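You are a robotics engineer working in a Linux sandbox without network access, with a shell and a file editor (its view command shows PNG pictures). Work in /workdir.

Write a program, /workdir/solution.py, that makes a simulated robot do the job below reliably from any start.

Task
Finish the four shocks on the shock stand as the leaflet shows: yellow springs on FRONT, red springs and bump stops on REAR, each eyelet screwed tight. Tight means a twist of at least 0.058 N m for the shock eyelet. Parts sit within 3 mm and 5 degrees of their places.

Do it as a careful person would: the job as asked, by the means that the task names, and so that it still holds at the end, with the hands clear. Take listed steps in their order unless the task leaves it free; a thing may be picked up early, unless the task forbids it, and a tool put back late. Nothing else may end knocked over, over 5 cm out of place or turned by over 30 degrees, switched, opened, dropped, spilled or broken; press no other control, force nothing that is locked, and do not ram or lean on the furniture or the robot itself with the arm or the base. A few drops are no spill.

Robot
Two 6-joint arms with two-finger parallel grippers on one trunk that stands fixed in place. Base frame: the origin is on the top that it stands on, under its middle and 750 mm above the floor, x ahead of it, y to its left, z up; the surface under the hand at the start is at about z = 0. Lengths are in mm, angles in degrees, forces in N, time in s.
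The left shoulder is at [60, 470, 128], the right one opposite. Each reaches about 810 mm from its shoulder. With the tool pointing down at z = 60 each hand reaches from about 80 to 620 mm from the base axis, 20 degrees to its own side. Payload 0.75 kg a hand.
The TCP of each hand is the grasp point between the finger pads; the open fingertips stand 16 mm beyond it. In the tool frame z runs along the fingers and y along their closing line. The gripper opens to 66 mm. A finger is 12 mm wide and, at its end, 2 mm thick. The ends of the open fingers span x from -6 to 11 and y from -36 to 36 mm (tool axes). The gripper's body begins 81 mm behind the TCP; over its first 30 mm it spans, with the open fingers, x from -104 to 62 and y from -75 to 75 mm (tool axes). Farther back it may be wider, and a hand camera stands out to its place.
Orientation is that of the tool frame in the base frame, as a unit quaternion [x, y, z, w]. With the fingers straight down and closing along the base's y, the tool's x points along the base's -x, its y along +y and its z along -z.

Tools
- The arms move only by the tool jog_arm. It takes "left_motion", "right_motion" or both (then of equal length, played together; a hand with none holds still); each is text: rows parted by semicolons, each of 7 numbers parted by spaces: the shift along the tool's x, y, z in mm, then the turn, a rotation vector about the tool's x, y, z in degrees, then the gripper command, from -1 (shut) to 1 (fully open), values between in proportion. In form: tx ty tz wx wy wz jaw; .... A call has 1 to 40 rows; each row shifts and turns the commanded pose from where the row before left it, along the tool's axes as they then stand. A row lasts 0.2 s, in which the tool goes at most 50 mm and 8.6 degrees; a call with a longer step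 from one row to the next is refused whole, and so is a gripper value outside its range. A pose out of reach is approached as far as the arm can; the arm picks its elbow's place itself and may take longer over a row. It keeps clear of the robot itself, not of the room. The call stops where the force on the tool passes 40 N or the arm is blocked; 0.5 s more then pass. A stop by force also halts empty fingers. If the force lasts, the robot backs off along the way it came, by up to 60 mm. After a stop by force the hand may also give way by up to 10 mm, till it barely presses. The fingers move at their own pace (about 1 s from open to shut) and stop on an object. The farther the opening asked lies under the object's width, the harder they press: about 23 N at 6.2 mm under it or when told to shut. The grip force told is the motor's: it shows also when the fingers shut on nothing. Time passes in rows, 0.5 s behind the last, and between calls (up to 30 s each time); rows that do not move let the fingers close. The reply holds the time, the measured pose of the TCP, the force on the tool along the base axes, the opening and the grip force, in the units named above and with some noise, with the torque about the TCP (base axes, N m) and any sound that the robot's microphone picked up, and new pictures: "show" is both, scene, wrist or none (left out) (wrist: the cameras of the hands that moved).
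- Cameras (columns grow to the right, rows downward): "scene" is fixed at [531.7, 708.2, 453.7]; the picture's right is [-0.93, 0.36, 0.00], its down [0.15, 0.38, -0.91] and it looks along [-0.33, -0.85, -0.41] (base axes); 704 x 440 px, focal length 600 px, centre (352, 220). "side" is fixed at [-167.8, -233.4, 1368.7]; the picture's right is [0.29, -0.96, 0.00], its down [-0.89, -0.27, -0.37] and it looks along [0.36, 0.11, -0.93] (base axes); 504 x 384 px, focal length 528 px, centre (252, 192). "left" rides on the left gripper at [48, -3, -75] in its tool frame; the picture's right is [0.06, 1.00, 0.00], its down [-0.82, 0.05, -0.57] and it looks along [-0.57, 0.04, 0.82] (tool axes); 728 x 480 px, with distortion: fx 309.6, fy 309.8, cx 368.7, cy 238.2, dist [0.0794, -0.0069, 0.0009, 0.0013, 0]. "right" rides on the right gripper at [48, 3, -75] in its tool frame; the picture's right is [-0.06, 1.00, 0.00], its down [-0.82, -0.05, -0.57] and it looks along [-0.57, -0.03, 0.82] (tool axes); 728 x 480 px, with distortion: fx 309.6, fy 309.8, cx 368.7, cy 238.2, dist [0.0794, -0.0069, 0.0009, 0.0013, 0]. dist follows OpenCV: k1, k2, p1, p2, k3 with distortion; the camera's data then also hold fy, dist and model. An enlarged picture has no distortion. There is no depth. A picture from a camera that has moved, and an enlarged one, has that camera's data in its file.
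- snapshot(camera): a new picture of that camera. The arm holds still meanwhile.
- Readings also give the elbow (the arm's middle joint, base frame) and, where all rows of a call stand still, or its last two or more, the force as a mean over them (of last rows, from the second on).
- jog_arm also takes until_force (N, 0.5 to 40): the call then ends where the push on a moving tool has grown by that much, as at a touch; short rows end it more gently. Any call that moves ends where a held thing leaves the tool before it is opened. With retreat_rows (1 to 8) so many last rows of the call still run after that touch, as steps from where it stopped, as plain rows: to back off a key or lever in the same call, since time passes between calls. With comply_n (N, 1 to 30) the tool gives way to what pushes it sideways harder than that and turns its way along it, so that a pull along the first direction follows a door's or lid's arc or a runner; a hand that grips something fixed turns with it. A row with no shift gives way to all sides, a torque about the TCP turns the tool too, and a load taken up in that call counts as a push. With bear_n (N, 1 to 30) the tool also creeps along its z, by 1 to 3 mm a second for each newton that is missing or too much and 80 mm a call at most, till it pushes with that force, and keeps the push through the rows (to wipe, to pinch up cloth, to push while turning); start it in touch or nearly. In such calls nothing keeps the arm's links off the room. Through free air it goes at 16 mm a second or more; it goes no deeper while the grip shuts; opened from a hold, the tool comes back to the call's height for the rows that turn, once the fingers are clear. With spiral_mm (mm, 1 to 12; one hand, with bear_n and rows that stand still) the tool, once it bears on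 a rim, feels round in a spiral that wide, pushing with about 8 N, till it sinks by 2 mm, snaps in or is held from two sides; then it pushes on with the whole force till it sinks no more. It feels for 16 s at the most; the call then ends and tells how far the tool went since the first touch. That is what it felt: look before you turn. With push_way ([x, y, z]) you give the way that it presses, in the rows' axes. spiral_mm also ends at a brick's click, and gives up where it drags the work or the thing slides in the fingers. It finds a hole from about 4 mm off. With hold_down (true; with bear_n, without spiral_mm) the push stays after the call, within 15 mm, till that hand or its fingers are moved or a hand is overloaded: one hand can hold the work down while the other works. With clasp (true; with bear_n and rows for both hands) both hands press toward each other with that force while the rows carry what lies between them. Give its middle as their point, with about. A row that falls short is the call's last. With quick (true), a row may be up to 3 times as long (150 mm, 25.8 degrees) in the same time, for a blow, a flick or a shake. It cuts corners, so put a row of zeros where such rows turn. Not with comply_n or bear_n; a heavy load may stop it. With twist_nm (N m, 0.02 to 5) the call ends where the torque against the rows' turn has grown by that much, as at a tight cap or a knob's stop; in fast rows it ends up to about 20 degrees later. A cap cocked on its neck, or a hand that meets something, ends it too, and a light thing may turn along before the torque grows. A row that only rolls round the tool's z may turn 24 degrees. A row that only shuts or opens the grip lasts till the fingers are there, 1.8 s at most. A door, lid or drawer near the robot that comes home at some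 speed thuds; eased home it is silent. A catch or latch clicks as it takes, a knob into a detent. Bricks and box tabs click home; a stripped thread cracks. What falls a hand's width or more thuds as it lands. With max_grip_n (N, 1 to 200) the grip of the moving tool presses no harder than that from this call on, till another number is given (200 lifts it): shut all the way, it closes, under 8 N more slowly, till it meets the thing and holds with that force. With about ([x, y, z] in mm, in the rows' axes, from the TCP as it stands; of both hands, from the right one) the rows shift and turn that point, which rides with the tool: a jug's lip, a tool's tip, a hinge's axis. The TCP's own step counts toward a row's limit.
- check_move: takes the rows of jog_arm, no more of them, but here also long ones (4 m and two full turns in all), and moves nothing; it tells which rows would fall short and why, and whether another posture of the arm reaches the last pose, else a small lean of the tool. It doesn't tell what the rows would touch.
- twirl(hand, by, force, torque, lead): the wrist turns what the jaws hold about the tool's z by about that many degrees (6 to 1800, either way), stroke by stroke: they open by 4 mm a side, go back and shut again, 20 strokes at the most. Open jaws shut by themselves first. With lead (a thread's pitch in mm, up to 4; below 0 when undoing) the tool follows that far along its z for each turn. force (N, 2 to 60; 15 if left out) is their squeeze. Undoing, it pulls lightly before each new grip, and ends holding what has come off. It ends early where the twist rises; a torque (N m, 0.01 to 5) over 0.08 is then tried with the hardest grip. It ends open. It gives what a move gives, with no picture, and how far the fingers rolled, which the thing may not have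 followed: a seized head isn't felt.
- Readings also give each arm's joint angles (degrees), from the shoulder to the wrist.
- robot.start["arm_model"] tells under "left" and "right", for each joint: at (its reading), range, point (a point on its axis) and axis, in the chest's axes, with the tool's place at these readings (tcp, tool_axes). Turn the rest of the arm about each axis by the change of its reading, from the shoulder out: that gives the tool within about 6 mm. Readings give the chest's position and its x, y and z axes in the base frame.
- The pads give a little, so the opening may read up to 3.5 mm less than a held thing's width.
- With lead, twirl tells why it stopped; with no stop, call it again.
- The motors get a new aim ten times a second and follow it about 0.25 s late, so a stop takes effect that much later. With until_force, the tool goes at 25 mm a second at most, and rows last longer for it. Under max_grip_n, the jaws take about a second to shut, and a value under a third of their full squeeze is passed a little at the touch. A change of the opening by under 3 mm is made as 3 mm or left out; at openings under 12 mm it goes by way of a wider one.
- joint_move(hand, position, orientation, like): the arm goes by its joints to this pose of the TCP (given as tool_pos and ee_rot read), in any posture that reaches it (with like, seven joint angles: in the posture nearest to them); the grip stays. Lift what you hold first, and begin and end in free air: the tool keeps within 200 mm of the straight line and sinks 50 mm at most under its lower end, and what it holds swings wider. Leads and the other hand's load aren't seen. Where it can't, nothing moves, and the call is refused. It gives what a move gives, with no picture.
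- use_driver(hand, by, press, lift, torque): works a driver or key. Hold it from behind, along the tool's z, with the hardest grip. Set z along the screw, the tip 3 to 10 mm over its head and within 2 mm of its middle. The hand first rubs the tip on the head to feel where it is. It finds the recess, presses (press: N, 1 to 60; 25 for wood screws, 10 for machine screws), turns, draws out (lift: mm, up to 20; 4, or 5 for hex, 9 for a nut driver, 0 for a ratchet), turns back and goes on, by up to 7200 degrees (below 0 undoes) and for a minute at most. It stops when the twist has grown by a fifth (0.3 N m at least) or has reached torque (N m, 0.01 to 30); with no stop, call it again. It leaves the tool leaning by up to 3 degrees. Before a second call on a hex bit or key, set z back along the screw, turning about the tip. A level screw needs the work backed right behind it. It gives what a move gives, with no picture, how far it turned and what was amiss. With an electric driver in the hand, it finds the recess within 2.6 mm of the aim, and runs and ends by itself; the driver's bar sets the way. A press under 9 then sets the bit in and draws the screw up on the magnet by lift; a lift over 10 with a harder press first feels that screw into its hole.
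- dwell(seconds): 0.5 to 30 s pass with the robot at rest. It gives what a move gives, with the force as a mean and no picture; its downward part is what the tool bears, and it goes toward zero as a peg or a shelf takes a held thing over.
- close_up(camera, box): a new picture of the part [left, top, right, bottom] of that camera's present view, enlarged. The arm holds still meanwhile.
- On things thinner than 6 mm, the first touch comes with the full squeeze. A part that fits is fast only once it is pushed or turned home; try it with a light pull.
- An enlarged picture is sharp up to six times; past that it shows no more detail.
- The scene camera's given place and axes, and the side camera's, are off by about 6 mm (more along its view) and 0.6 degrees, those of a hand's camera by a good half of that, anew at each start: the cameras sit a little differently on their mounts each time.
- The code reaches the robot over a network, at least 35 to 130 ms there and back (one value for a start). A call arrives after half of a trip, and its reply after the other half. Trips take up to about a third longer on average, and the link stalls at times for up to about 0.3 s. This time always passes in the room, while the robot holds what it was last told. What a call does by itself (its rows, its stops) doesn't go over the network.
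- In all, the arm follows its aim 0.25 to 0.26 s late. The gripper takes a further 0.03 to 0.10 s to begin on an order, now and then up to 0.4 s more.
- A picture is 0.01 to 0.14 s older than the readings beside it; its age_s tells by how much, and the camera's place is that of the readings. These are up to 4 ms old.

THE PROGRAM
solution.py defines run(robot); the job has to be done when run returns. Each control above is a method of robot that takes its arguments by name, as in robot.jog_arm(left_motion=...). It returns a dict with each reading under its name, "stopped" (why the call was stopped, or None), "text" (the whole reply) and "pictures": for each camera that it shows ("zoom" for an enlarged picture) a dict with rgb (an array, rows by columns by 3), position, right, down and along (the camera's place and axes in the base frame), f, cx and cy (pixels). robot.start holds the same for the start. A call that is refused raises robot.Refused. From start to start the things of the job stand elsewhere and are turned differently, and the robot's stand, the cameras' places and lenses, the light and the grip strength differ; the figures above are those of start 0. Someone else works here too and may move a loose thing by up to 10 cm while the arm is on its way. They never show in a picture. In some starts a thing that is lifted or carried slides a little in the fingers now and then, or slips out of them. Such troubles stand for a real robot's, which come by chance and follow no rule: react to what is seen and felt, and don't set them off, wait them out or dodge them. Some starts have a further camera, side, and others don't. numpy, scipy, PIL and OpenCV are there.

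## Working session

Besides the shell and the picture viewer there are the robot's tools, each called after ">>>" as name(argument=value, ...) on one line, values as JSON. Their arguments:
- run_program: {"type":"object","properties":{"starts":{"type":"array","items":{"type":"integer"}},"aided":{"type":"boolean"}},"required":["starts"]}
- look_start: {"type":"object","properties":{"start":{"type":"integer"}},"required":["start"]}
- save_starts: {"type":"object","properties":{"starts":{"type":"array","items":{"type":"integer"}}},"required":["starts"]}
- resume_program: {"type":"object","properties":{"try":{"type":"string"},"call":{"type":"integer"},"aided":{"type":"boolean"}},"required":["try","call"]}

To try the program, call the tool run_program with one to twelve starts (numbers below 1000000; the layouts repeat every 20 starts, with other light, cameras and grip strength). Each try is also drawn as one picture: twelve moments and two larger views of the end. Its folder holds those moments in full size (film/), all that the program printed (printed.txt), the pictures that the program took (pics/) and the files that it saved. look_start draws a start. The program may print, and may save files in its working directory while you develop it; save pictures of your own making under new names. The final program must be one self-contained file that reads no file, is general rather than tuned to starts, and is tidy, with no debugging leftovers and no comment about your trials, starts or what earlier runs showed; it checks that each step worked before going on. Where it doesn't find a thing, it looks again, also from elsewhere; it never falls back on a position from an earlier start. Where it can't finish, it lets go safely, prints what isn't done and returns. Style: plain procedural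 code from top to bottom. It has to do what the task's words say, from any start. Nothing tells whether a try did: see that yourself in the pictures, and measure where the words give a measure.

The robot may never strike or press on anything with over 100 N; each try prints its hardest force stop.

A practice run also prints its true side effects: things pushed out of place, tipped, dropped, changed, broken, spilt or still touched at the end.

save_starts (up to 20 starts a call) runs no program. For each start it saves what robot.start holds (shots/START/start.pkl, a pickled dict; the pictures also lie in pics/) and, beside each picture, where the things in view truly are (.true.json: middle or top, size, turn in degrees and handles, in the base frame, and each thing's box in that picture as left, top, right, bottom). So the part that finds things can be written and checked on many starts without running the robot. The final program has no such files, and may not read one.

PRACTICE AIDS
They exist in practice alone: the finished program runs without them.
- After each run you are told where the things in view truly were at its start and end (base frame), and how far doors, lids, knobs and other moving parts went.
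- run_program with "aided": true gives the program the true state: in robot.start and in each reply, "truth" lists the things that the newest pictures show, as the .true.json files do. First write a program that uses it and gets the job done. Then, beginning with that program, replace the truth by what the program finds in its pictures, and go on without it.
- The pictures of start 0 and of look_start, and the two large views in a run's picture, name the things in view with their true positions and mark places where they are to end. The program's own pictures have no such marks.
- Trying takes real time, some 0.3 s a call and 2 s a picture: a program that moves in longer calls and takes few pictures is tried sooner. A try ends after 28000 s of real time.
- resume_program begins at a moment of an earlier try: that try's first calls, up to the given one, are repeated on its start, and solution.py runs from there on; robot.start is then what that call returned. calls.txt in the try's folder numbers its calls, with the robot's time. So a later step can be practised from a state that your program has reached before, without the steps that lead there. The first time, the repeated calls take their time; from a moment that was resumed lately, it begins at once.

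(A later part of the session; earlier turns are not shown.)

```bash
cd /workdir && ls v | head -80; ls start0/pics; sed -n 640,724p runs/040_start71/log.txt | cut -c1-170 | grep -v -E "twists|hover" | head -90
```

```text
a.png
a.txt
a20.pkl
a21.pkl
a22.pkl
a23.pkl
a24.pkl
a25.pkl
a26.pkl
a27.pkl
a28.pkl
a29.pkl
a30.pkl
a31.pkl
a32.pkl
a33.pkl
a34.pkl
a35.pkl
a36.pkl
a37.pkl
a38.pkl
a39.pkl
b.png
b.txt
fits.pkl
good_031.py
m20.pkl
m21.pkl
m22.pkl
m23.pkl
m24.pkl
m25.pkl
m26.pkl
m27.pkl
m28.pkl
m29.pkl
m30.pkl
m31.pkl
m32.pkl
m33.pkl
m34.pkl
m35.pkl
m36.pkl
m37.pkl
m38.pkl
m39.pkl
o1.txt
o2.txt
parts20.pkl
parts21.pkl
parts22.pkl
parts23.pkl
parts24.pkl
parts25.pkl
parts26.pkl
parts27.pkl
parts28.pkl
parts29.pkl
parts30.pkl
parts31.pkl
parts32.pkl
parts33.pkl
parts34.pkl
parts35.pkl
parts36.pkl
parts37.pkl
parts38.pkl
parts39.pkl
rows.pkl
scenes0.png
scenes12.png
scenes18.png
scenes6.png
sides.png
src_036
000_left.json
000_left.png
000_right.json
000_right.png
000_scene.json
000_scene.png
000_side.json
000_side.png
```

```bash
cd /workdir && ls runs/040_start71; grep -n -E "mount eyelet|depth|screw|tight|on shock eyelet|ring " runs/040_start71/log.txt | cut -c1-170 | sed -n 18,52p; ls runs/00* -d | head -20
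```

```text
bumpstop-28.pkl
bumpstop-84.pkl
calls.txt
collar-28.pkl
collar-84.pkl
collar28.pkl
collar84.pkl
cup-28.pkl
cup-84.pkl
cup28.pkl
cup84.pkl
eyelet-28.pkl
eyelet-84.pkl
eyelet28.pkl
eyelet84.pkl
film
film.png
kept
log.txt
longspring-28.pkl
longspring-84.pkl
pics
printed.txt
screw-28.pkl
screw-84.pkl
screw28.pkl
screw84.pkl
shortspring28.pkl
shortspring84.pkl
solution.py
views1.pkl
338: 553 1076 ring right 135.95 0.00 [ 54.47 -47.14  41.66  -0.43  97.04 -79.82]
346: 565 1089 screw 0.00 -80.15 6.20 0.02 0.00 [ 0.37 -0.48  0.99] 49.97
347: 566 1093 screw 174.98 94.73 6.20 0.09 0.00 [ 0.04 -0.04  1.07] 55.13
348: 568 1102 screw 354.98 94.70 5.90 0.10 0.00 [ 0.27 -0.06  1.04] 55.17
349: 570 1110 screw 534.98 94.85 6.20 0.09 0.00 [ 0.26 -0.08  1.30] 55.02
350: 572 1119 screw 714.98 94.72 6.20 0.09 0.00 [-0.27 -0.29 -0.42] 55.16
351: 574 1127 screw 894.98 94.70 6.20 0.07 0.00 [-0.08 -0.41  0.94] 55.16
352: 576 1138 screw 1074.98 94.51 6.20 0.07 0.00 [ 0.64 -0.48  2.13] 55.27
354: 583 1149 screw 1254.98 94.29 6.20 0.08 0.00 [ 0.33 -0.63  0.69] 55.52
355: 585 1159 screw 1434.98 94.46 6.20 0.07 0.00 [ 0.63  0.07  0.37] 55.38
357: 590 1170 screw 1452.98 -67.37 6.20 0.10 0.02 [ 0.67 -0.27 -0.64] 37.18
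359: 594 1177 screw 1470.98 -49.29 6.20 0.11 0.06 [ 0.72 -0.18 -0.64] 19.13
361: 598 1184 screw 1488.98 -31.56 6.50 0.21 0.15 [ 0.76 -0.29 -0.64] 1.43
362: 598 1184 tight 1488.98 6.50 [ 0.04  0.04  0.09  0.10  0.09  0.09  0.07  0.07  0.08  0.07] 0.15 1.43
364: 603 1189 on shock eyelet [ 0.38  0.08 -0.36] [  0.04   0.03  89.42] 15.36 0.33
376: 619 1213 mount eyelet -28.00 135.74 3.00 2.89 26.31
384: 630 1237 depth 4.77
386: 635 1245 on shock eyelet [-0.05 -0.05  2.83] [ -0.14   0.01 135.86] 25.50 0.40
387: 635 1245 == checkpoint screw-28
389: 642 1256 on shock eyelet [ 0.04 -0.00  3.03] [ -0.45  -0.32 136.52] 63.11 0.44
390: 642 1256 ring left 136.52 5.75 [-57.61 -40.06  29.45  -2.83  94.17 -13.98]
408: 668 1280 screw 0.00 -14.08 6.20 -0.04 0.00 [ 0.61 -0.38 -1.90] 50.00
409: 669 1284 screw 109.01 94.61 6.80 0.07 0.00 [-0.81 -0.73 -2.92] -58.85
411: 673 1292 screw 289.01 94.61 6.20 0.05 0.00 [-0.03  0.66 -3.41] -58.73
412: 675 1300 screw 469.01 94.65 6.50 0.04 0.00 [ 0.78  0.20 -2.95] -58.71
413: 677 1308 screw 649.01 94.36 6.20 0.05 0.00 [-0.20 -0.09 -0.20] -58.49
414: 679 1317 screw 829.01 94.45 6.20 0.09 0.00 [ 0.31 -0.15  0.21] -58.59
416: 684 1328 screw 1009.01 94.22 6.50 0.07 0.00 [ 0.37 -0.48 -2.22] -58.37
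418: 690 1339 screw 1189.01 94.61 6.50 0.06 0.00 [ 0.34 -0.23 -4.46] -58.72
420: 695 1348 screw 1369.01 94.54 6.50 0.03 0.00 [-0.09 -0.35 -2.36] -58.75
421: 697 1356 screw 1440.00 -14.40 6.20 0.10 0.00 [-1.13  0.63 -0.71] 50.24
423: 701 1363 screw 1458.00 3.72 6.20 0.03 0.00 [-0.69  0.57 -0.78] 32.18
425: 705 1373 screw 1476.00 21.60 6.20 0.08 0.05 [-0.24  0.66 -1.02] 14.33
427: 709 1382 screw 1490.33 35.93 6.20 0.03 -0.00 [ 0.12  0.51 -1.02] 0.04
429: 713 1388 screw 1508.33 53.88 6.20 0.06 0.02 [ 0.04  0.52 -1.01] -17.94
runs/002_start0
runs/003_start0
runs/004_start0
runs/004_start1
runs/005_start0
runs/006_start0
runs/007_start0
runs/008_start1
runs/008_start2
runs/009_start0
```

```bash
cd /workdir && sed -n 376,440p runs/040_start71/log.txt | cut -c1-170; python3 - <<'E'
import pickle,glob,cv2,numpy as np
E
ls runs/002_start0/pics runs/003_start0/pics | head -40
```

```text
 619 1213 mount eyelet -28.00 135.74 3.00 2.89 26.31
 623 1222 held [-0.16  0.28 -0.12] [-0.19 -0.23  0.36] (31.67 0.44) (32.66 0.45)
 623 1223 stand [ 0.23 -0.09 -0.04] [ 0.01 -0.02  0.17] 171.25 0.34
 624 1226 hover [ 1.45 -1.29 -2.75]
 625 1227 hover [-0.64 -0.70 -2.21]
 626 1230 hover [ 0.53 -0.03  1.08]
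 627 1232 sink [-0.17  0.32  3.15] 5 [-4.30 -5.70  1.20] 5.90
 630 1237 held [-0.07  0.02  0.05] [-0.04  0.19 -0.00] (28.71 0.42) (29.97 0.43)
 630 1237 depth 4.77
 632 1241 nudge [ 0.02  0.34 -3.45] [ 0.00  1.44 -5.60  0.19  3.88  1.50] [-0.03 -0.05  0.80  0.11 -0.57 -0.14] [-2.70 -3.60 -1.00] 18.90
 635 1245 on shock eyelet [-0.05 -0.05  2.83] [ -0.14   0.01 135.86] 25.50 0.40
 635 1245 == checkpoint screw-28
 642 1255 stand [ 0.07 -0.29  0.01] [ 0.01 -0.00  0.07] 134.59 0.30
 642 1256 on shock eyelet [ 0.04 -0.00  3.03] [ -0.45  -0.32 136.52] 63.11 0.44
 642 1256 ring left 136.52 5.75 [-57.61 -40.06  29.45  -2.83  94.17 -13.98]
 643 1258 hover [ 1.47 -1.37 -3.21]
 644 1259 hover [  0.83  -0.68 -10.63]
 645 1260 hover [ 1.27 -0.94 -2.35]
 646 1261 hover [-1.08  1.79 -5.34]
 647 1262 hover [-0.56  0.80  4.48]
 648 1263 hover [-0.10 -0.40  2.76]
 649 1264 sink [ 0.56 -1.99  5.55] 5 [ 0.20 -1.60  1.10] 26.00
 652 1267 settle 1 [ 1.11 -2.74 -2.85]
 653 1268 hover [ 0.06 -1.57 -1.53]
 654 1269 hover [-0.14  0.11 -2.62]
 655 1270 hover [-0.36 -0.00  3.83]
 656 1271 sink [ 0.51 -1.70  7.73] 5 [ 0.40 -1.00  1.70] 26.00
 658 1272 settle 1 [ 1.17 -2.03 -4.95]
 659 1273 hover [-0.56  0.62 -0.61]
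 660 1274 sink [-0.07  0.18  5.99] 5 [-0.70  2.00  1.40] 26.00
 662 1274 settle 1 [-0.49  0.21 -0.81]
 667 1276 twists [ 0.03  0.03  0.05  0.04]
 668 1280 screw 0.00 -14.08 6.20 -0.04 0.00 [ 0.61 -0.38 -1.90] 50.00
 669 1284 screw 109.01 94.61 6.80 0.07 0.00 [-0.81 -0.73 -2.92] -58.85
 672 1287 settle -1.00 [-0.15 -2.16 -5.01]
 673 1292 screw 289.01 94.61 6.20 0.05 0.00 [-0.03  0.66 -3.41] -58.73
 675 1300 screw 469.01 94.65 6.50 0.04 0.00 [ 0.78  0.20 -2.95] -58.71
 677 1308 screw 649.01 94.36 6.20 0.05 0.00 [-0.20 -0.09 -0.20] -58.49
 679 1317 screw 829.01 94.45 6.20 0.09 0.00 [ 0.31 -0.15  0.21] -58.59
 683 1321 settle -1.00 [ 1.00 -1.44 -3.81]
 684 1328 screw 1009.01 94.22 6.50 0.07 0.00 [ 0.37 -0.48 -2.22] -58.37
 689 1332 settle -1.00 [ 0.50 -0.96 -5.52]
 690 1339 screw 1189.01 94.61 6.50 0.06 0.00 [ 0.34 -0.23 -4.46] -58.72
 694 1342 settle -1.00 [ 1.00 -1.36 -2.06]
 695 1348 screw 1369.01 94.54 6.50 0.03 0.00 [-0.09 -0.35 -2.36] -58.75
 697 1356 screw 1440.00 -14.40 6.20 0.10 0.00 [-1.13  0.63 -0.71] 50.24
 701 1363 twists [ 0.07  0.03  0.07  0.03]
 701 1363 screw 1458.00 3.72 6.20 0.03 0.00 [-0.69  0.57 -0.78] 32.18
 705 1373 twists [ 0.12  0.11  0.08  0.08]
 705 1373 screw 1476.00 21.60 6.20 0.08 0.05 [-0.24  0.66 -1.02] 14.33
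 709 1382 twists [ 0.07  0.05  0.02  0.03]
 709 1382 screw 1490.33 35.93 6.20 0.03 -0.00 [ 0.12  0.51 -1.02] 0.04
 713 1388 twists [ 0.11  0.05  0.03  0.06]
 713 1388 screw 1508.33 53.88 6.20 0.06 0.02 [ 0.04  0.52 -1.01] -17.94
 717 1396 twists [ 0.09  0.11  0.06  0.07]
 717 1396 screw 1526.33 71.81 6.50 0.07 0.04 [-0.77  0.43 -0.75] -35.89
 722 1406 twists [ 0.22  0.13  0.13  0.15]
 722 1406 screw 1544.33 -90.21 6.50 0.15 0.11 [ 0.68  0.08  0.17] -53.84
 722 1406 tight 1544.33 6.50 [ 0.04  0.04  0.07  0.05  0.04  0.05  0.09  0.07  0.06  0.03  0.10] 0.11 -53.84
 724 1408 nudge [-0.15 -0.34  5.24] [ 0.00  1.56 -5.81  0.01  4.24  0.00] [-0.02 -0.55  0.02 -0.02 -0.20 -0.13] [-5.10  6.30 -3.00] 26.40
 727 1413 on shock eyelet [-0.00 -0.09 -0.14] [-0.25  0.10 34.16] 34.37 0.46
 727 1413 == checkpoint eyelet28
 733 1422 examine eyelet [ 349.99  305.08   30.20] [ 349.93  305.95   29.95] 0.08 1.56 0.41
 733 1422 grip left 1.82 -89.14 0.00 False
 736 1425 last look [ 0.05  0.01  0.00] 29.39 0.51
runs/002_start0/pics:
000_left.json
000_left.png
000_right.json
000_right.png
000_scene.json
000_scene.png
000_side.json
000_side.png
001_zoom.json
001_zoom.png
002_zoom.json
002_zoom.png
003_zoom.json
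003_zoom.png
004_zoom.json
004_zoom.png
005_zoom.json
005_zoom.png
006_zoom.json
006_zoom.png
007_zoom.json
007_zoom.png
008_zoom.json
008_zoom.png
009_zoom.json
009_zoom.png
010_zoom.json
010_zoom.png

runs/003_start0/pics:
000_left.json
000_left.png
000_right.json
000_right.png
000_scene.json
000_scene.png
000_side.json
000_side.png
094_right.json
```

```bash
cd /workdir && python3 - <<'E'
import glob,cv2,numpy as np
fs=sorted(glob.glob('runs/002_start0/pics/*zoom.png'))
ims=[cv2.resize(cv2.imread(f),(352,220)) for f in fs[:12]]
while len(ims)%4: ims.append(np.zeros_like(ims[0]))
cv2.imwrite('v/a.png',np.vstack([np.hstack(ims[i:i+4]) for i in range(0,len(ims),4)]))
print(len(fs)); print(glob.glob('runs/003_start0/pics/*zoom.png')[:40])
E
```

```text
10
['runs/003_start0/pics/095_zoom.png']
```

View /workdir/v/a.png

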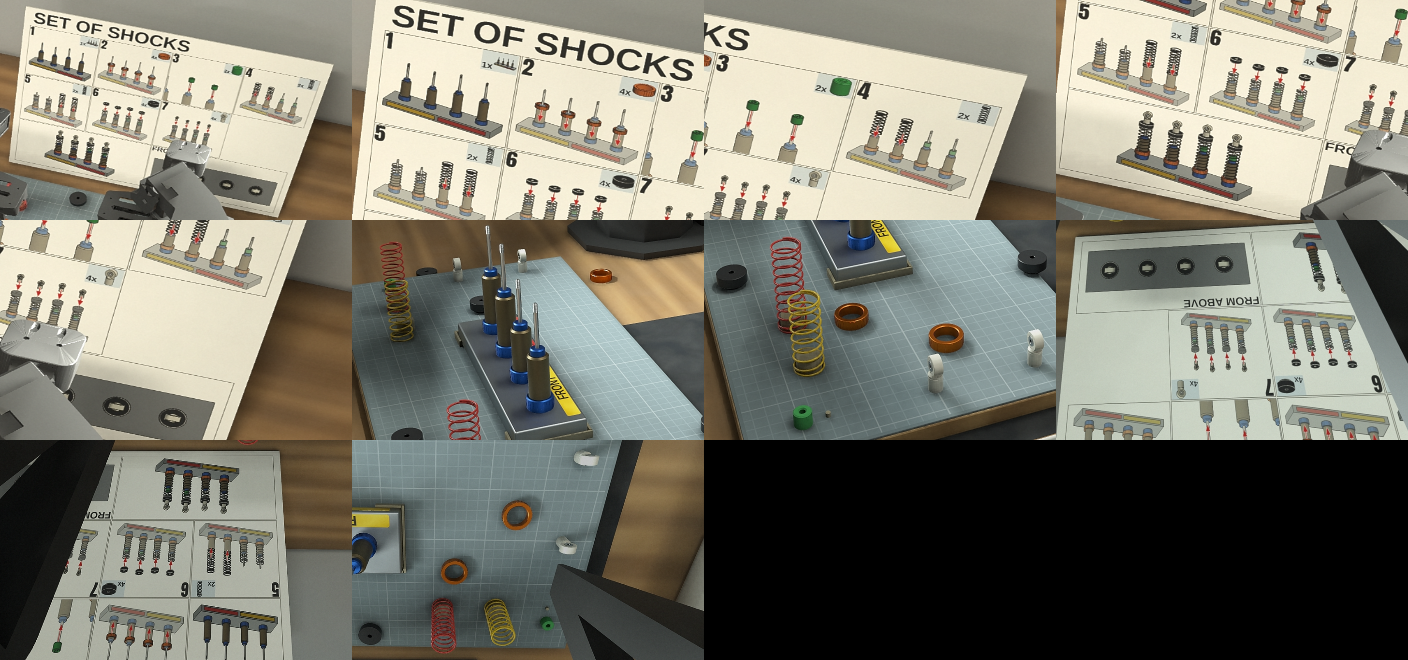

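```bash
cd /workdir && cat > dev/t60.py <<'E'
import glob,re,sys,numpy as np
def nums(l): return [float(x) for x in re.findall(r'-?\d+\.\d+',l)]
for d in sorted(sum([glob.glob('runs/%s_start*'%r) for r in sys.argv[1:]],[])):
    L=open(d+'/log.txt').read().splitlines(); cur=None
    for l in L:
        w=l.split()
        if len(w)<3: continue
        if w[2]=='mount' and w[3]=='eyelet': cur=dict(myaw=nums(l)[1],S=[],on=[],depth=[],sinks=0)
        if cur is None: continue
        if w[2]=='depth': cur['depth'].append(nums(l)[0])
        if w[2]=='sink' and 'ring' not in cur: cur['sinks']+=1
        if w[2]=='on' and w[4]=='eyelet':
            n=nums(l); cur['on'].append((n[2],n[5]))
            if 'done' in cur:
                S=cur['S']; 
                tail=' '.join('%4.0f:%.2f'%(-s[-1],s[4]) for s in S if s[0]>1441)
                print(d[5:].replace('_start',' '),cur['hand'][0],'lean %.0f'%cur['lean'],'dep',' '.join('%.1f'%x for x in cur['depth']),'z %.1f yaw %.0f'%cur['on'][-2],'z0 %4.1f z1 %4.1f'%(S[0][7],S[1][7]),'end %5.1f z %.1f |'%(cur['on'][-1][1]-90,cur['on'][-1][0]),tail); cur=None; continue
        if w[2]=='ring': cur['ring']=1; cur['hand']=w[3]; cur['lean']=nums(l)[1]
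        if w[2]=='screw': cur['S'].append(nums(l))
        if w[2]=='tight': cur['done']=1
E
python3 dev/t60.py 036 040
```

```text
036 40 r lean 0 dep 4.2 z 3.0 yaw 136 z0 -0.6 z1 -0.6 end   2.5 z -0.0 |  -32:-0.00  -14:0.05   -0:0.14
036 40 r lean 0 dep 4.1 z 3.0 yaw 137 z0 -2.0 z1 -2.1 end   2.8 z -0.2 |  -32:0.01  -15:0.03    0:0.14
036 40 r lean 0 dep 4.9 z 3.0 yaw 136 z0  0.3 z1  0.4 end  -0.0 z -0.0 |  -36:0.02  -18:0.09   -0:0.16
036 40 l lean 4 dep 4.6 z 2.8 yaw 137 z0  0.7 z1  0.9 end   1.3 z 0.2 |  -33:0.05  -15:0.07   -0:0.12
036 47 r lean 0 dep 4.6 z 3.0 yaw 136 z0  0.8 z1  0.7 end   1.1 z -0.2 |  -32:0.01  -15:0.06    0:0.11
036 47 r lean 0 dep 3.3 z 2.8 yaw 136 z0  0.6 z1  0.7 end  -0.0 z 0.1 |  -34:0.03  -16:0.08   -0:0.13
036 47 r lean 0 dep 1.8 5.2 z 3.0 yaw 137 z0  0.5 z1  0.5 end   1.3 z 0.2 |  -38:0.02  -20:0.07   -3:0.16    0:0.16
036 47 l lean 4 dep 4.2 z 2.8 yaw 136 z0 -2.3 z1 -2.1 end  -8.2 z 0.2 |  -32:0.03  -14:0.08   -0:0.07   18:0.17
036 48 r lean 0 dep 4.5 z 3.0 yaw 136 z0  0.8 z1  1.0 end   0.9 z 1.0 |  -38:0.02  -20:0.07   -2:0.13   -0:0.13
036 48 r lean 6 dep 4.3 z 3.1 yaw 135 z0 -2.3 z1 -2.5 end   2.6 z 0.6 |  -41:-0.01  -23:0.06   -5:0.13   -0:0.16
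036 48 l lean 0 dep 4.8 z 2.8 yaw 135 z0  0.4 z1  0.2 end   2.0 z 0.4 |  -31:0.05  -13:0.07    0:0.10
036 48 l lean 0 dep 5.0 z 2.7 yaw 136 z0 -0.7 z1 -0.5 end   1.6 z 0.5 |  -32:0.05  -14:0.08    0:0.12
036 50 r lean 0 dep 4.8 z 2.9 yaw 136 z0 -1.7 z1 -1.4 end  -0.9 z -0.4 |  -40:0.02  -22:0.04   -4:0.11   -0:0.13
036 50 l lean 6 dep 4.4 z 3.3 yaw 137 z0 -1.4 z1 -1.2 end  -1.2 z 0.1 |  -33:0.05  -15:0.10   -0:0.13
036 50 l lean 0 dep 4.2 z 3.2 yaw 135 z0  0.4 z1  0.8 end   0.2 z 0.1 |  -31:0.04  -13:0.07   -0:0.14
036 50 l lean 0 dep 4.1 z 3.2 yaw 137 z0  1.7 z1  2.0 end   0.4 z 0.1 |  -33:0.03  -15:0.06    0:0.12
036 51 r lean 0 dep 4.4 z 3.1 yaw 137 z0  0.6 z1  0.6 end   0.8 z -0.1 |  -37:0.02  -19:0.07   -1:0.16
036 51 l lean 6 dep 4.5 z 2.9 yaw 136 z0 -3.1 z1 -3.7 end  -1.7 z 0.4 |  -32:0.02  -14:0.06   -0:0.10
036 51 l lean 0 dep 1.8 5.2 z 2.6 yaw 136 z0  0.3 z1  0.5 end   0.1 z 0.6 |  -33:0.03  -14:0.05   -0:0.11
036 51 l lean 0 dep 5.2 z 2.4 yaw 136 z0 -1.3 z1 -1.1 end   0.1 z 0.2 |  -32:0.06  -14:0.07   -0:0.11
036 57 r lean 0 dep 4.3 z 3.0 yaw 136 z0  0.1 z1  0.3 end   4.8 z 0.4 |  -32:0.04  -14:0.09   -0:0.15
036 57 l lean 7 dep 3.9 z 3.0 yaw 137 z0 -0.5 z1 -0.7 end  -1.8 z 0.4 |  -33:0.06  -15:0.06    0:0.15
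036 57 l lean 0 dep 5.1 z 2.4 yaw 135 z0 -1.5 z1 -1.4 end   2.4 z 0.8 |  -32:0.06  -13:0.09   -0:0.13
036 57 l lean 0 dep 4.8 z 2.3 yaw 135 z0 -1.4 z1 -1.1 end   0.2 z 0.4 |  -31:0.02  -13:0.08   -0:0.12
036 59 r lean 0 dep 4.8 z 2.8 yaw 137 z0 -0.0 z1  0.1 end  -1.0 z -0.1 |  -32:0.03  -14:0.05   -0:0.15
036 59 r lean 0 dep 4.3 z 2.8 yaw 135 z0  0.4 z1  0.6 end  -0.7 z 0.0 |  -32:0.01  -15:0.07    0:0.12
036 59 r lean 0 dep 4.5 z 3.0 yaw 136 z0  0.3 z1  0.4 end  -0.6 z 0.2 |  -36:-0.01  -18:0.05   -1:0.11
036 59 l lean 3 dep 4.6 z 3.1 yaw 136 z0 -2.3 z1 -2.0 end -18.3 z 1.0 |  -32:0.04  -14:0.05   -0:0.05   18:0.14
040 103 r lean 0 dep 4.8 z 2.9 yaw 137 z0  1.4 z1  1.5 end -16.4 z 0.3 |  -36:0.00  -18:0.03   -0:0.08   14:0.14
040 103 r lean 5 dep 4.7 z 3.0 yaw 137 z0 -0.6 z1 -0.5 end  -1.4 z -0.5 |  -39:-0.00  -22:0.04   -4:0.10   -0:0.13
040 103 l lean 0 dep 4.9 z 2.5 yaw 136 z0 -0.1 z1  0.2 end   2.0 z 0.1 |  -33:0.06  -15:0.06    0:0.13
040 103 l lean 0 dep 4.8 z 2.9 yaw 137 z0 -0.7 z1 -0.6 end  -0.8 z -0.0 |  -33:0.02  -15:0.05   -0:0.12
040 110 r lean 0 dep 4.6 z 2.9 yaw 136 z0  0.4 z1  0.4 end   0.1 z 0.1 |  -39:0.02  -21:0.06   -3:0.12   -0:0.15
040 110 l lean 6 dep 4.6 z 3.0 yaw 137 z0  0.1 z1 -0.3 end -20.0 z -0.1 |  -33:0.01  -15:0.02   -0:0.06   18:0.15
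040 110 l lean 0 dep 4.8 z 3.1 yaw 136 z0  0.2 z1 -0.1 end  -0.0 z -0.0 |  -31:0.02  -14:0.06   -0:0.11
040 110 l lean 0 dep 4.7 z 2.9 yaw 135 z0 -0.5 z1 -0.4 end   2.5 z 0.2 |  -31:0.04  -13:0.09   -0:0.16
040 203 r lean 0 dep 4.7 z 2.8 yaw 137 z0 -1.6 z1 -1.6 end -14.3 z 0.3 |  -36:-0.01  -18:0.03    0:0.04   18:0.19
040 203 r lean 5 dep 4.6 z 2.9 yaw 136 z0 -2.3 z1 -0.6 end   1.3 z -0.6 |  -39:-0.01  -21:-0.01   -3:0.02   -0:0.01   18:0.01   36:0.01   54:0.01   72:0.03  -90:0.04  -72:0.01  -54:0.02  -36:0.05  -18:0.10   -0:0.17
040 203 l lean 0 dep 4.8 z 2.9 yaw 136 z0  1.8 z1  1.7 end  -0.9 z -0.0 |  -32:0.05  -14:0.09   -0:0.15
040 203 l lean 0 dep 4.8 z 2.6 yaw 135 z0  1.0 z1  1.2 end   1.7 z 0.1 |  -31:0.04  -13:0.10   -0:0.13
040 208 r lean 0 dep 4.8 z 2.9 yaw 137 z0 -0.2 z1 -0.0 end   0.2 z -0.5 |  -38:0.03  -20:0.05   -2:0.15   -0:0.11
040 208 r lean 5 dep 4.7 z 2.9 yaw 137 z0  1.6 z1  1.4 end  -3.3 z 0.2 |  -42:0.02  -24:0.05   -6:0.12    0:0.11
040 208 l lean 0 dep 4.7 z 3.2 yaw 136 z0 -0.5 z1 -0.5 end  -0.3 z 0.1 |  -32:0.04  -14:0.07   -0:0.14
040 208 l lean 0 dep 4.2 z 3.4 yaw 136 z0 -0.1 z1 -0.1 end  -0.2 z -0.1 |  -32:0.03  -14:0.08    0:0.13
040 300 r lean 0 dep 4.4 z 2.9 yaw 136 z0  0.2 z1  0.4 end  -2.1 z -0.0 |  -31:0.04  -13:0.06   -0:0.12
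040 300 r lean 0 dep 4.8 z 2.5 yaw 137 z0 -1.0 z1 -0.8 end  -1.2 z -0.4 |  -33:0.02  -15:0.07   -0:0.12
040 300 r lean 0 dep 1.7 4.8 z 2.9 yaw 135 z0  0.9 z1  0.7 end   0.3 z -0.0 |  -36:-0.00  -18:0.06   -1:0.13
040 300 l lean 4 dep 4.5 z 3.1 yaw 134 z0 -1.4 z1 -1.5 end   3.8 z 0.3 |  -31:0.07  -13:0.11    0:0.16
040 311 r lean 0 dep 4.6 z 2.9 yaw 137 z0  0.2 z1 -0.1 end   1.0 z 0.3 |  -37:0.02  -19:0.10   -2:0.15
040 311 l lean 6 dep 1.3 4.6 z 2.8 yaw 138 z0  1.0 z1  0.6 end  -0.3 z 0.6 |  -34:0.01  -16:0.06    0:0.11
040 311 l lean 0 dep 4.8 z 2.8 yaw 139 z0 -1.9 z1 -1.8 end   0.4 z 0.4 |  -34:0.04  -17:0.06    0:0.12
040 311 l lean 0 dep 4.6 z 2.8 yaw 136 z0  0.2 z1  0.5 end  -0.6 z 0.2 |  -32:0.03  -15:0.07    0:0.11
040 62 r lean 0 dep 4.8 z 2.8 yaw 136 z0 -0.2 z1 -0.2 end   4.2 z -0.0 |  -32:0.01  -14:0.05   -0:0.15
040 62 r lean 0 dep 4.7 z 2.6 yaw 136 z0 -1.5 z1 -1.4 end   1.2 z -0.5 |  -34:0.05  -16:0.10   -0:0.17
040 62 r lean 0 dep 4.7 z 3.0 yaw 136 z0 -1.7 z1 -1.5 end   2.4 z 0.1 |  -38:0.04  -20:0.07   -2:0.16    0:0.14
040 62 l lean 3 dep 4.7 z 2.7 yaw 137 z0 -1.4 z1 -1.2 end   0.5 z 0.3 |  -33:0.03  -15:0.06   -0:0.15
040 71 r lean 0 dep 4.7 z 2.8 yaw 136 z0  1.0 z1  1.1 end  -0.6 z -0.4 |  -37:0.02  -19:0.06   -1:0.15
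040 71 l lean 6 dep 4.8 z 3.0 yaw 137 z0 -1.9 z1 -2.9 end -55.8 z -0.1 |  -32:0.00  -14:0.05   -0:-0.00   18:0.02   36:0.04   54:0.11
040 71 l lean 0 dep 4.7 z 3.0 yaw 137 z0 -1.1 z1 -0.7 end  -1.5 z 0.4 |  -33:0.06  -15:0.09   -0:0.14
040 71 l lean 0 dep 4.6 z 3.0 yaw 137 z0  1.1 z1  1.0 end   1.6 z 0.1 |  -33:0.04  -15:0.07    0:0.15
040 79 r lean 0 dep 4.7 z 2.6 yaw 136 z0 -2.3 z1 -2.0 end -18.2 z 0.5 |  -32:-0.00  -14:0.04    0:0.07   18:0.12
040 79 r lean 0 dep 4.7 z 2.9 yaw 135 z0 -0.4 z1 -0.5 end  -0.3 z -0.0 |  -32:0.04  -14:0.09   -0:0.15
040 79 r lean 0 dep 4.8 z 3.2 yaw 137 z0 -0.4 z1 -0.7 end   1.0 z 0.1 |  -36:0.03  -19:0.08   -1:0.17
040 79 l lean 4 dep 5.0 z 2.6 yaw 135 z0 -2.2 z1 -2.3 end   2.5 z -0.4 |  -31:0.04  -13:0.09   -0:0.16
```

```bash
cd /workdir; cp -r src v/src_040; cat > dev/lint.py <<'E'
import glob,ast,re,collections
for f in sorted(glob.glob('src/p*.py')):
    for i,l in enumerate(open(f).read().splitlines(),1):
        if len(l)>120 and not l.endswith('#D'): print(f[4:],i,len(l),l.strip()[:200])
s='\n\n'.join(open(p).read() for p in sorted(glob.glob('src/p*.py')))
s=''.join(l for l in s.splitlines(True) if not l.rstrip().endswith('#D'))
t=ast.parse(s); loads=collections.Counter(n.id for n in ast.walk(t) if isinstance(n,ast.Name) and isinstance(n.ctx,ast.Load))
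top=set()
for n in t.body:
    if isinstance(n,(ast.FunctionDef,ast.ClassDef)): top.add(n.name)
    if isinstance(n,ast.Assign): top|={m.id for x in n.targets for m in ast.walk(x) if isinstance(m,ast.Name)}
    if isinstance(n,(ast.Import,ast.ImportFrom)): top|={(a.asname or a.name) for a in n.names}
print('unused top',[x for x in top if not loads[x]])
import builtins
for n in t.body:
    if isinstance(n,ast.FunctionDef):
        st={m.id for m in ast.walk(n) if isinstance(m,ast.Name) and isinstance(m.ctx,ast.Store)}|{a.arg for m in ast.walk(n) if isinstance(m,ast.arguments) for a in m.args+([m.vararg] if m.vararg else [])+([m.kwarg] if m.kwarg else [])}|{m.name for m in ast.walk(n) if isinstance(m,(ast.FunctionDef,ast.ExceptHandler)) and m is not n and m.name}
        ld={m.id for m in ast.walk(n) if isinstance(m,ast.Name) and isinstance(m.ctx,ast.Load)}
        u=st-ld-{'_'}; und=ld-st-top-set(dir(builtins)); sh=(st&top)
        if u or und or sh: print(n.name,'unused',u,'undefined',und,'shadows',sh)
print(len(s.splitlines()),'lines')
E
python3 dev/lint.py; grep -l -E "left the tool|slipped" runs/0[2-4]*/log.txt | xargs grep -h -c -E "TROUBLE.*(left the tool|slipped)" | tr '\n' ' '; grep -E "TROUBLE.*(left the tool|slipped)" runs/0[2-4]*/log.txt | cut -c1-150
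```

```text
p5_survey.py 27 124 layers.append(np.where(seen[..., None], sample(image - np.median(sample(image, reference), 0), pixels), np.nan))
p5_survey.py 80 122 steps = [np.round(20 * np.array([np.cos(turn), np.sin(turn)])).astype(int) for turn in np.arange(24) * np.pi / 24]
p5_survey.py 132 122 maps = [np.sqrt(np.abs(smooth(np.clip(values, 0, 0.5) * on_board, 3))) for values in (red - yellow, yellow - red / 2)]
p5_survey.py 212 123 astray = np.min([off_board - 45] + [distance_map(place) - 120 for lost, place in WORLD["lost"] if lost == kind], 0)
p5_survey.py 214 127 for place in [shock["foot"] for shock in WORLD["shocks"]] + [at for sought, at in WORLD["searched"] if sought == kind]:
p6_plans.py 56 124 return np.sum([5, 3, 3] / rooms) + 8 / (margin / DEG + 4) + outreach(cloud) / 12 + 0.1 * abs(angles[0, 5]) + 3 * stretch
p6_plans.py 77 122 cover = np.clip(inside + 0.5, 0, 2).mean() / 2 * (clearance(tips + place, cylinders).min() > LEAST_ROOM) - penalty
p6_plans.py 96 122 return [(rot(downward(yaw)[:, 0] * cant) @ downward(yaw + swerve, pitch), np.abs([pitch, swerve, cant]) @ [0.5, 4, 4])
p6_plans.py 167 122 cost = effort(hand, on_shock(hand, held, shock, yaw, level), tip_level(shock) + 20 - level, points, cylinders)
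p8_screw.py 23 124 tools = [leaned(hand, pose(downward(shock["ring"] + half), ring + ON_AXIS), ring, 35 * DEG, 1.0) for half in (0, np.pi)]
unused top ['rays', 'run']
with_residual unused set() undefined set() shadows {'apart'}
calibrate unused set() undefined set() shadows {'mount'}
follow unused set() undefined set() shadows {'column'}
rough_grid_fit unused set() undefined set() shadows {'turned'}
fit_stand unused {'score'} undefined set() shadows set()
examine unused {'score'} undefined set() shadows set()
choose_grip unused {'cost'} undefined set() shadows set()
pick unused {'score'} undefined set() shadows set()
check_held unused {'score'} undefined set() shadows set()
set_down unused {'cost'} undefined set() shadows set()
mount unused {'cost'} undefined set() shadows set()
2075 lines
2 1 1 runs/031_start55/log.txt: 525  861 TROUBLE the left arm was stopped: stopped in row 40 (left hand): the held thing left the tool; the commanded pose i
runs/031_start55/log.txt: 702 1156 TROUBLE the right arm was stopped: stopped in row 10 (right hand): the held thing left the tool; the commanded pose
runs/032_start44/log.txt: 648 1088 TROUBLE the left arm was stopped: stopped in row 6 (left hand): the held thing left the tool; the commanded pose is
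runs/040_start300/log.txt: 519 1217 TROUBLE the left arm was stopped: stopped in row 9 (left hand): the held thing left the tool; the commanded pose i
```

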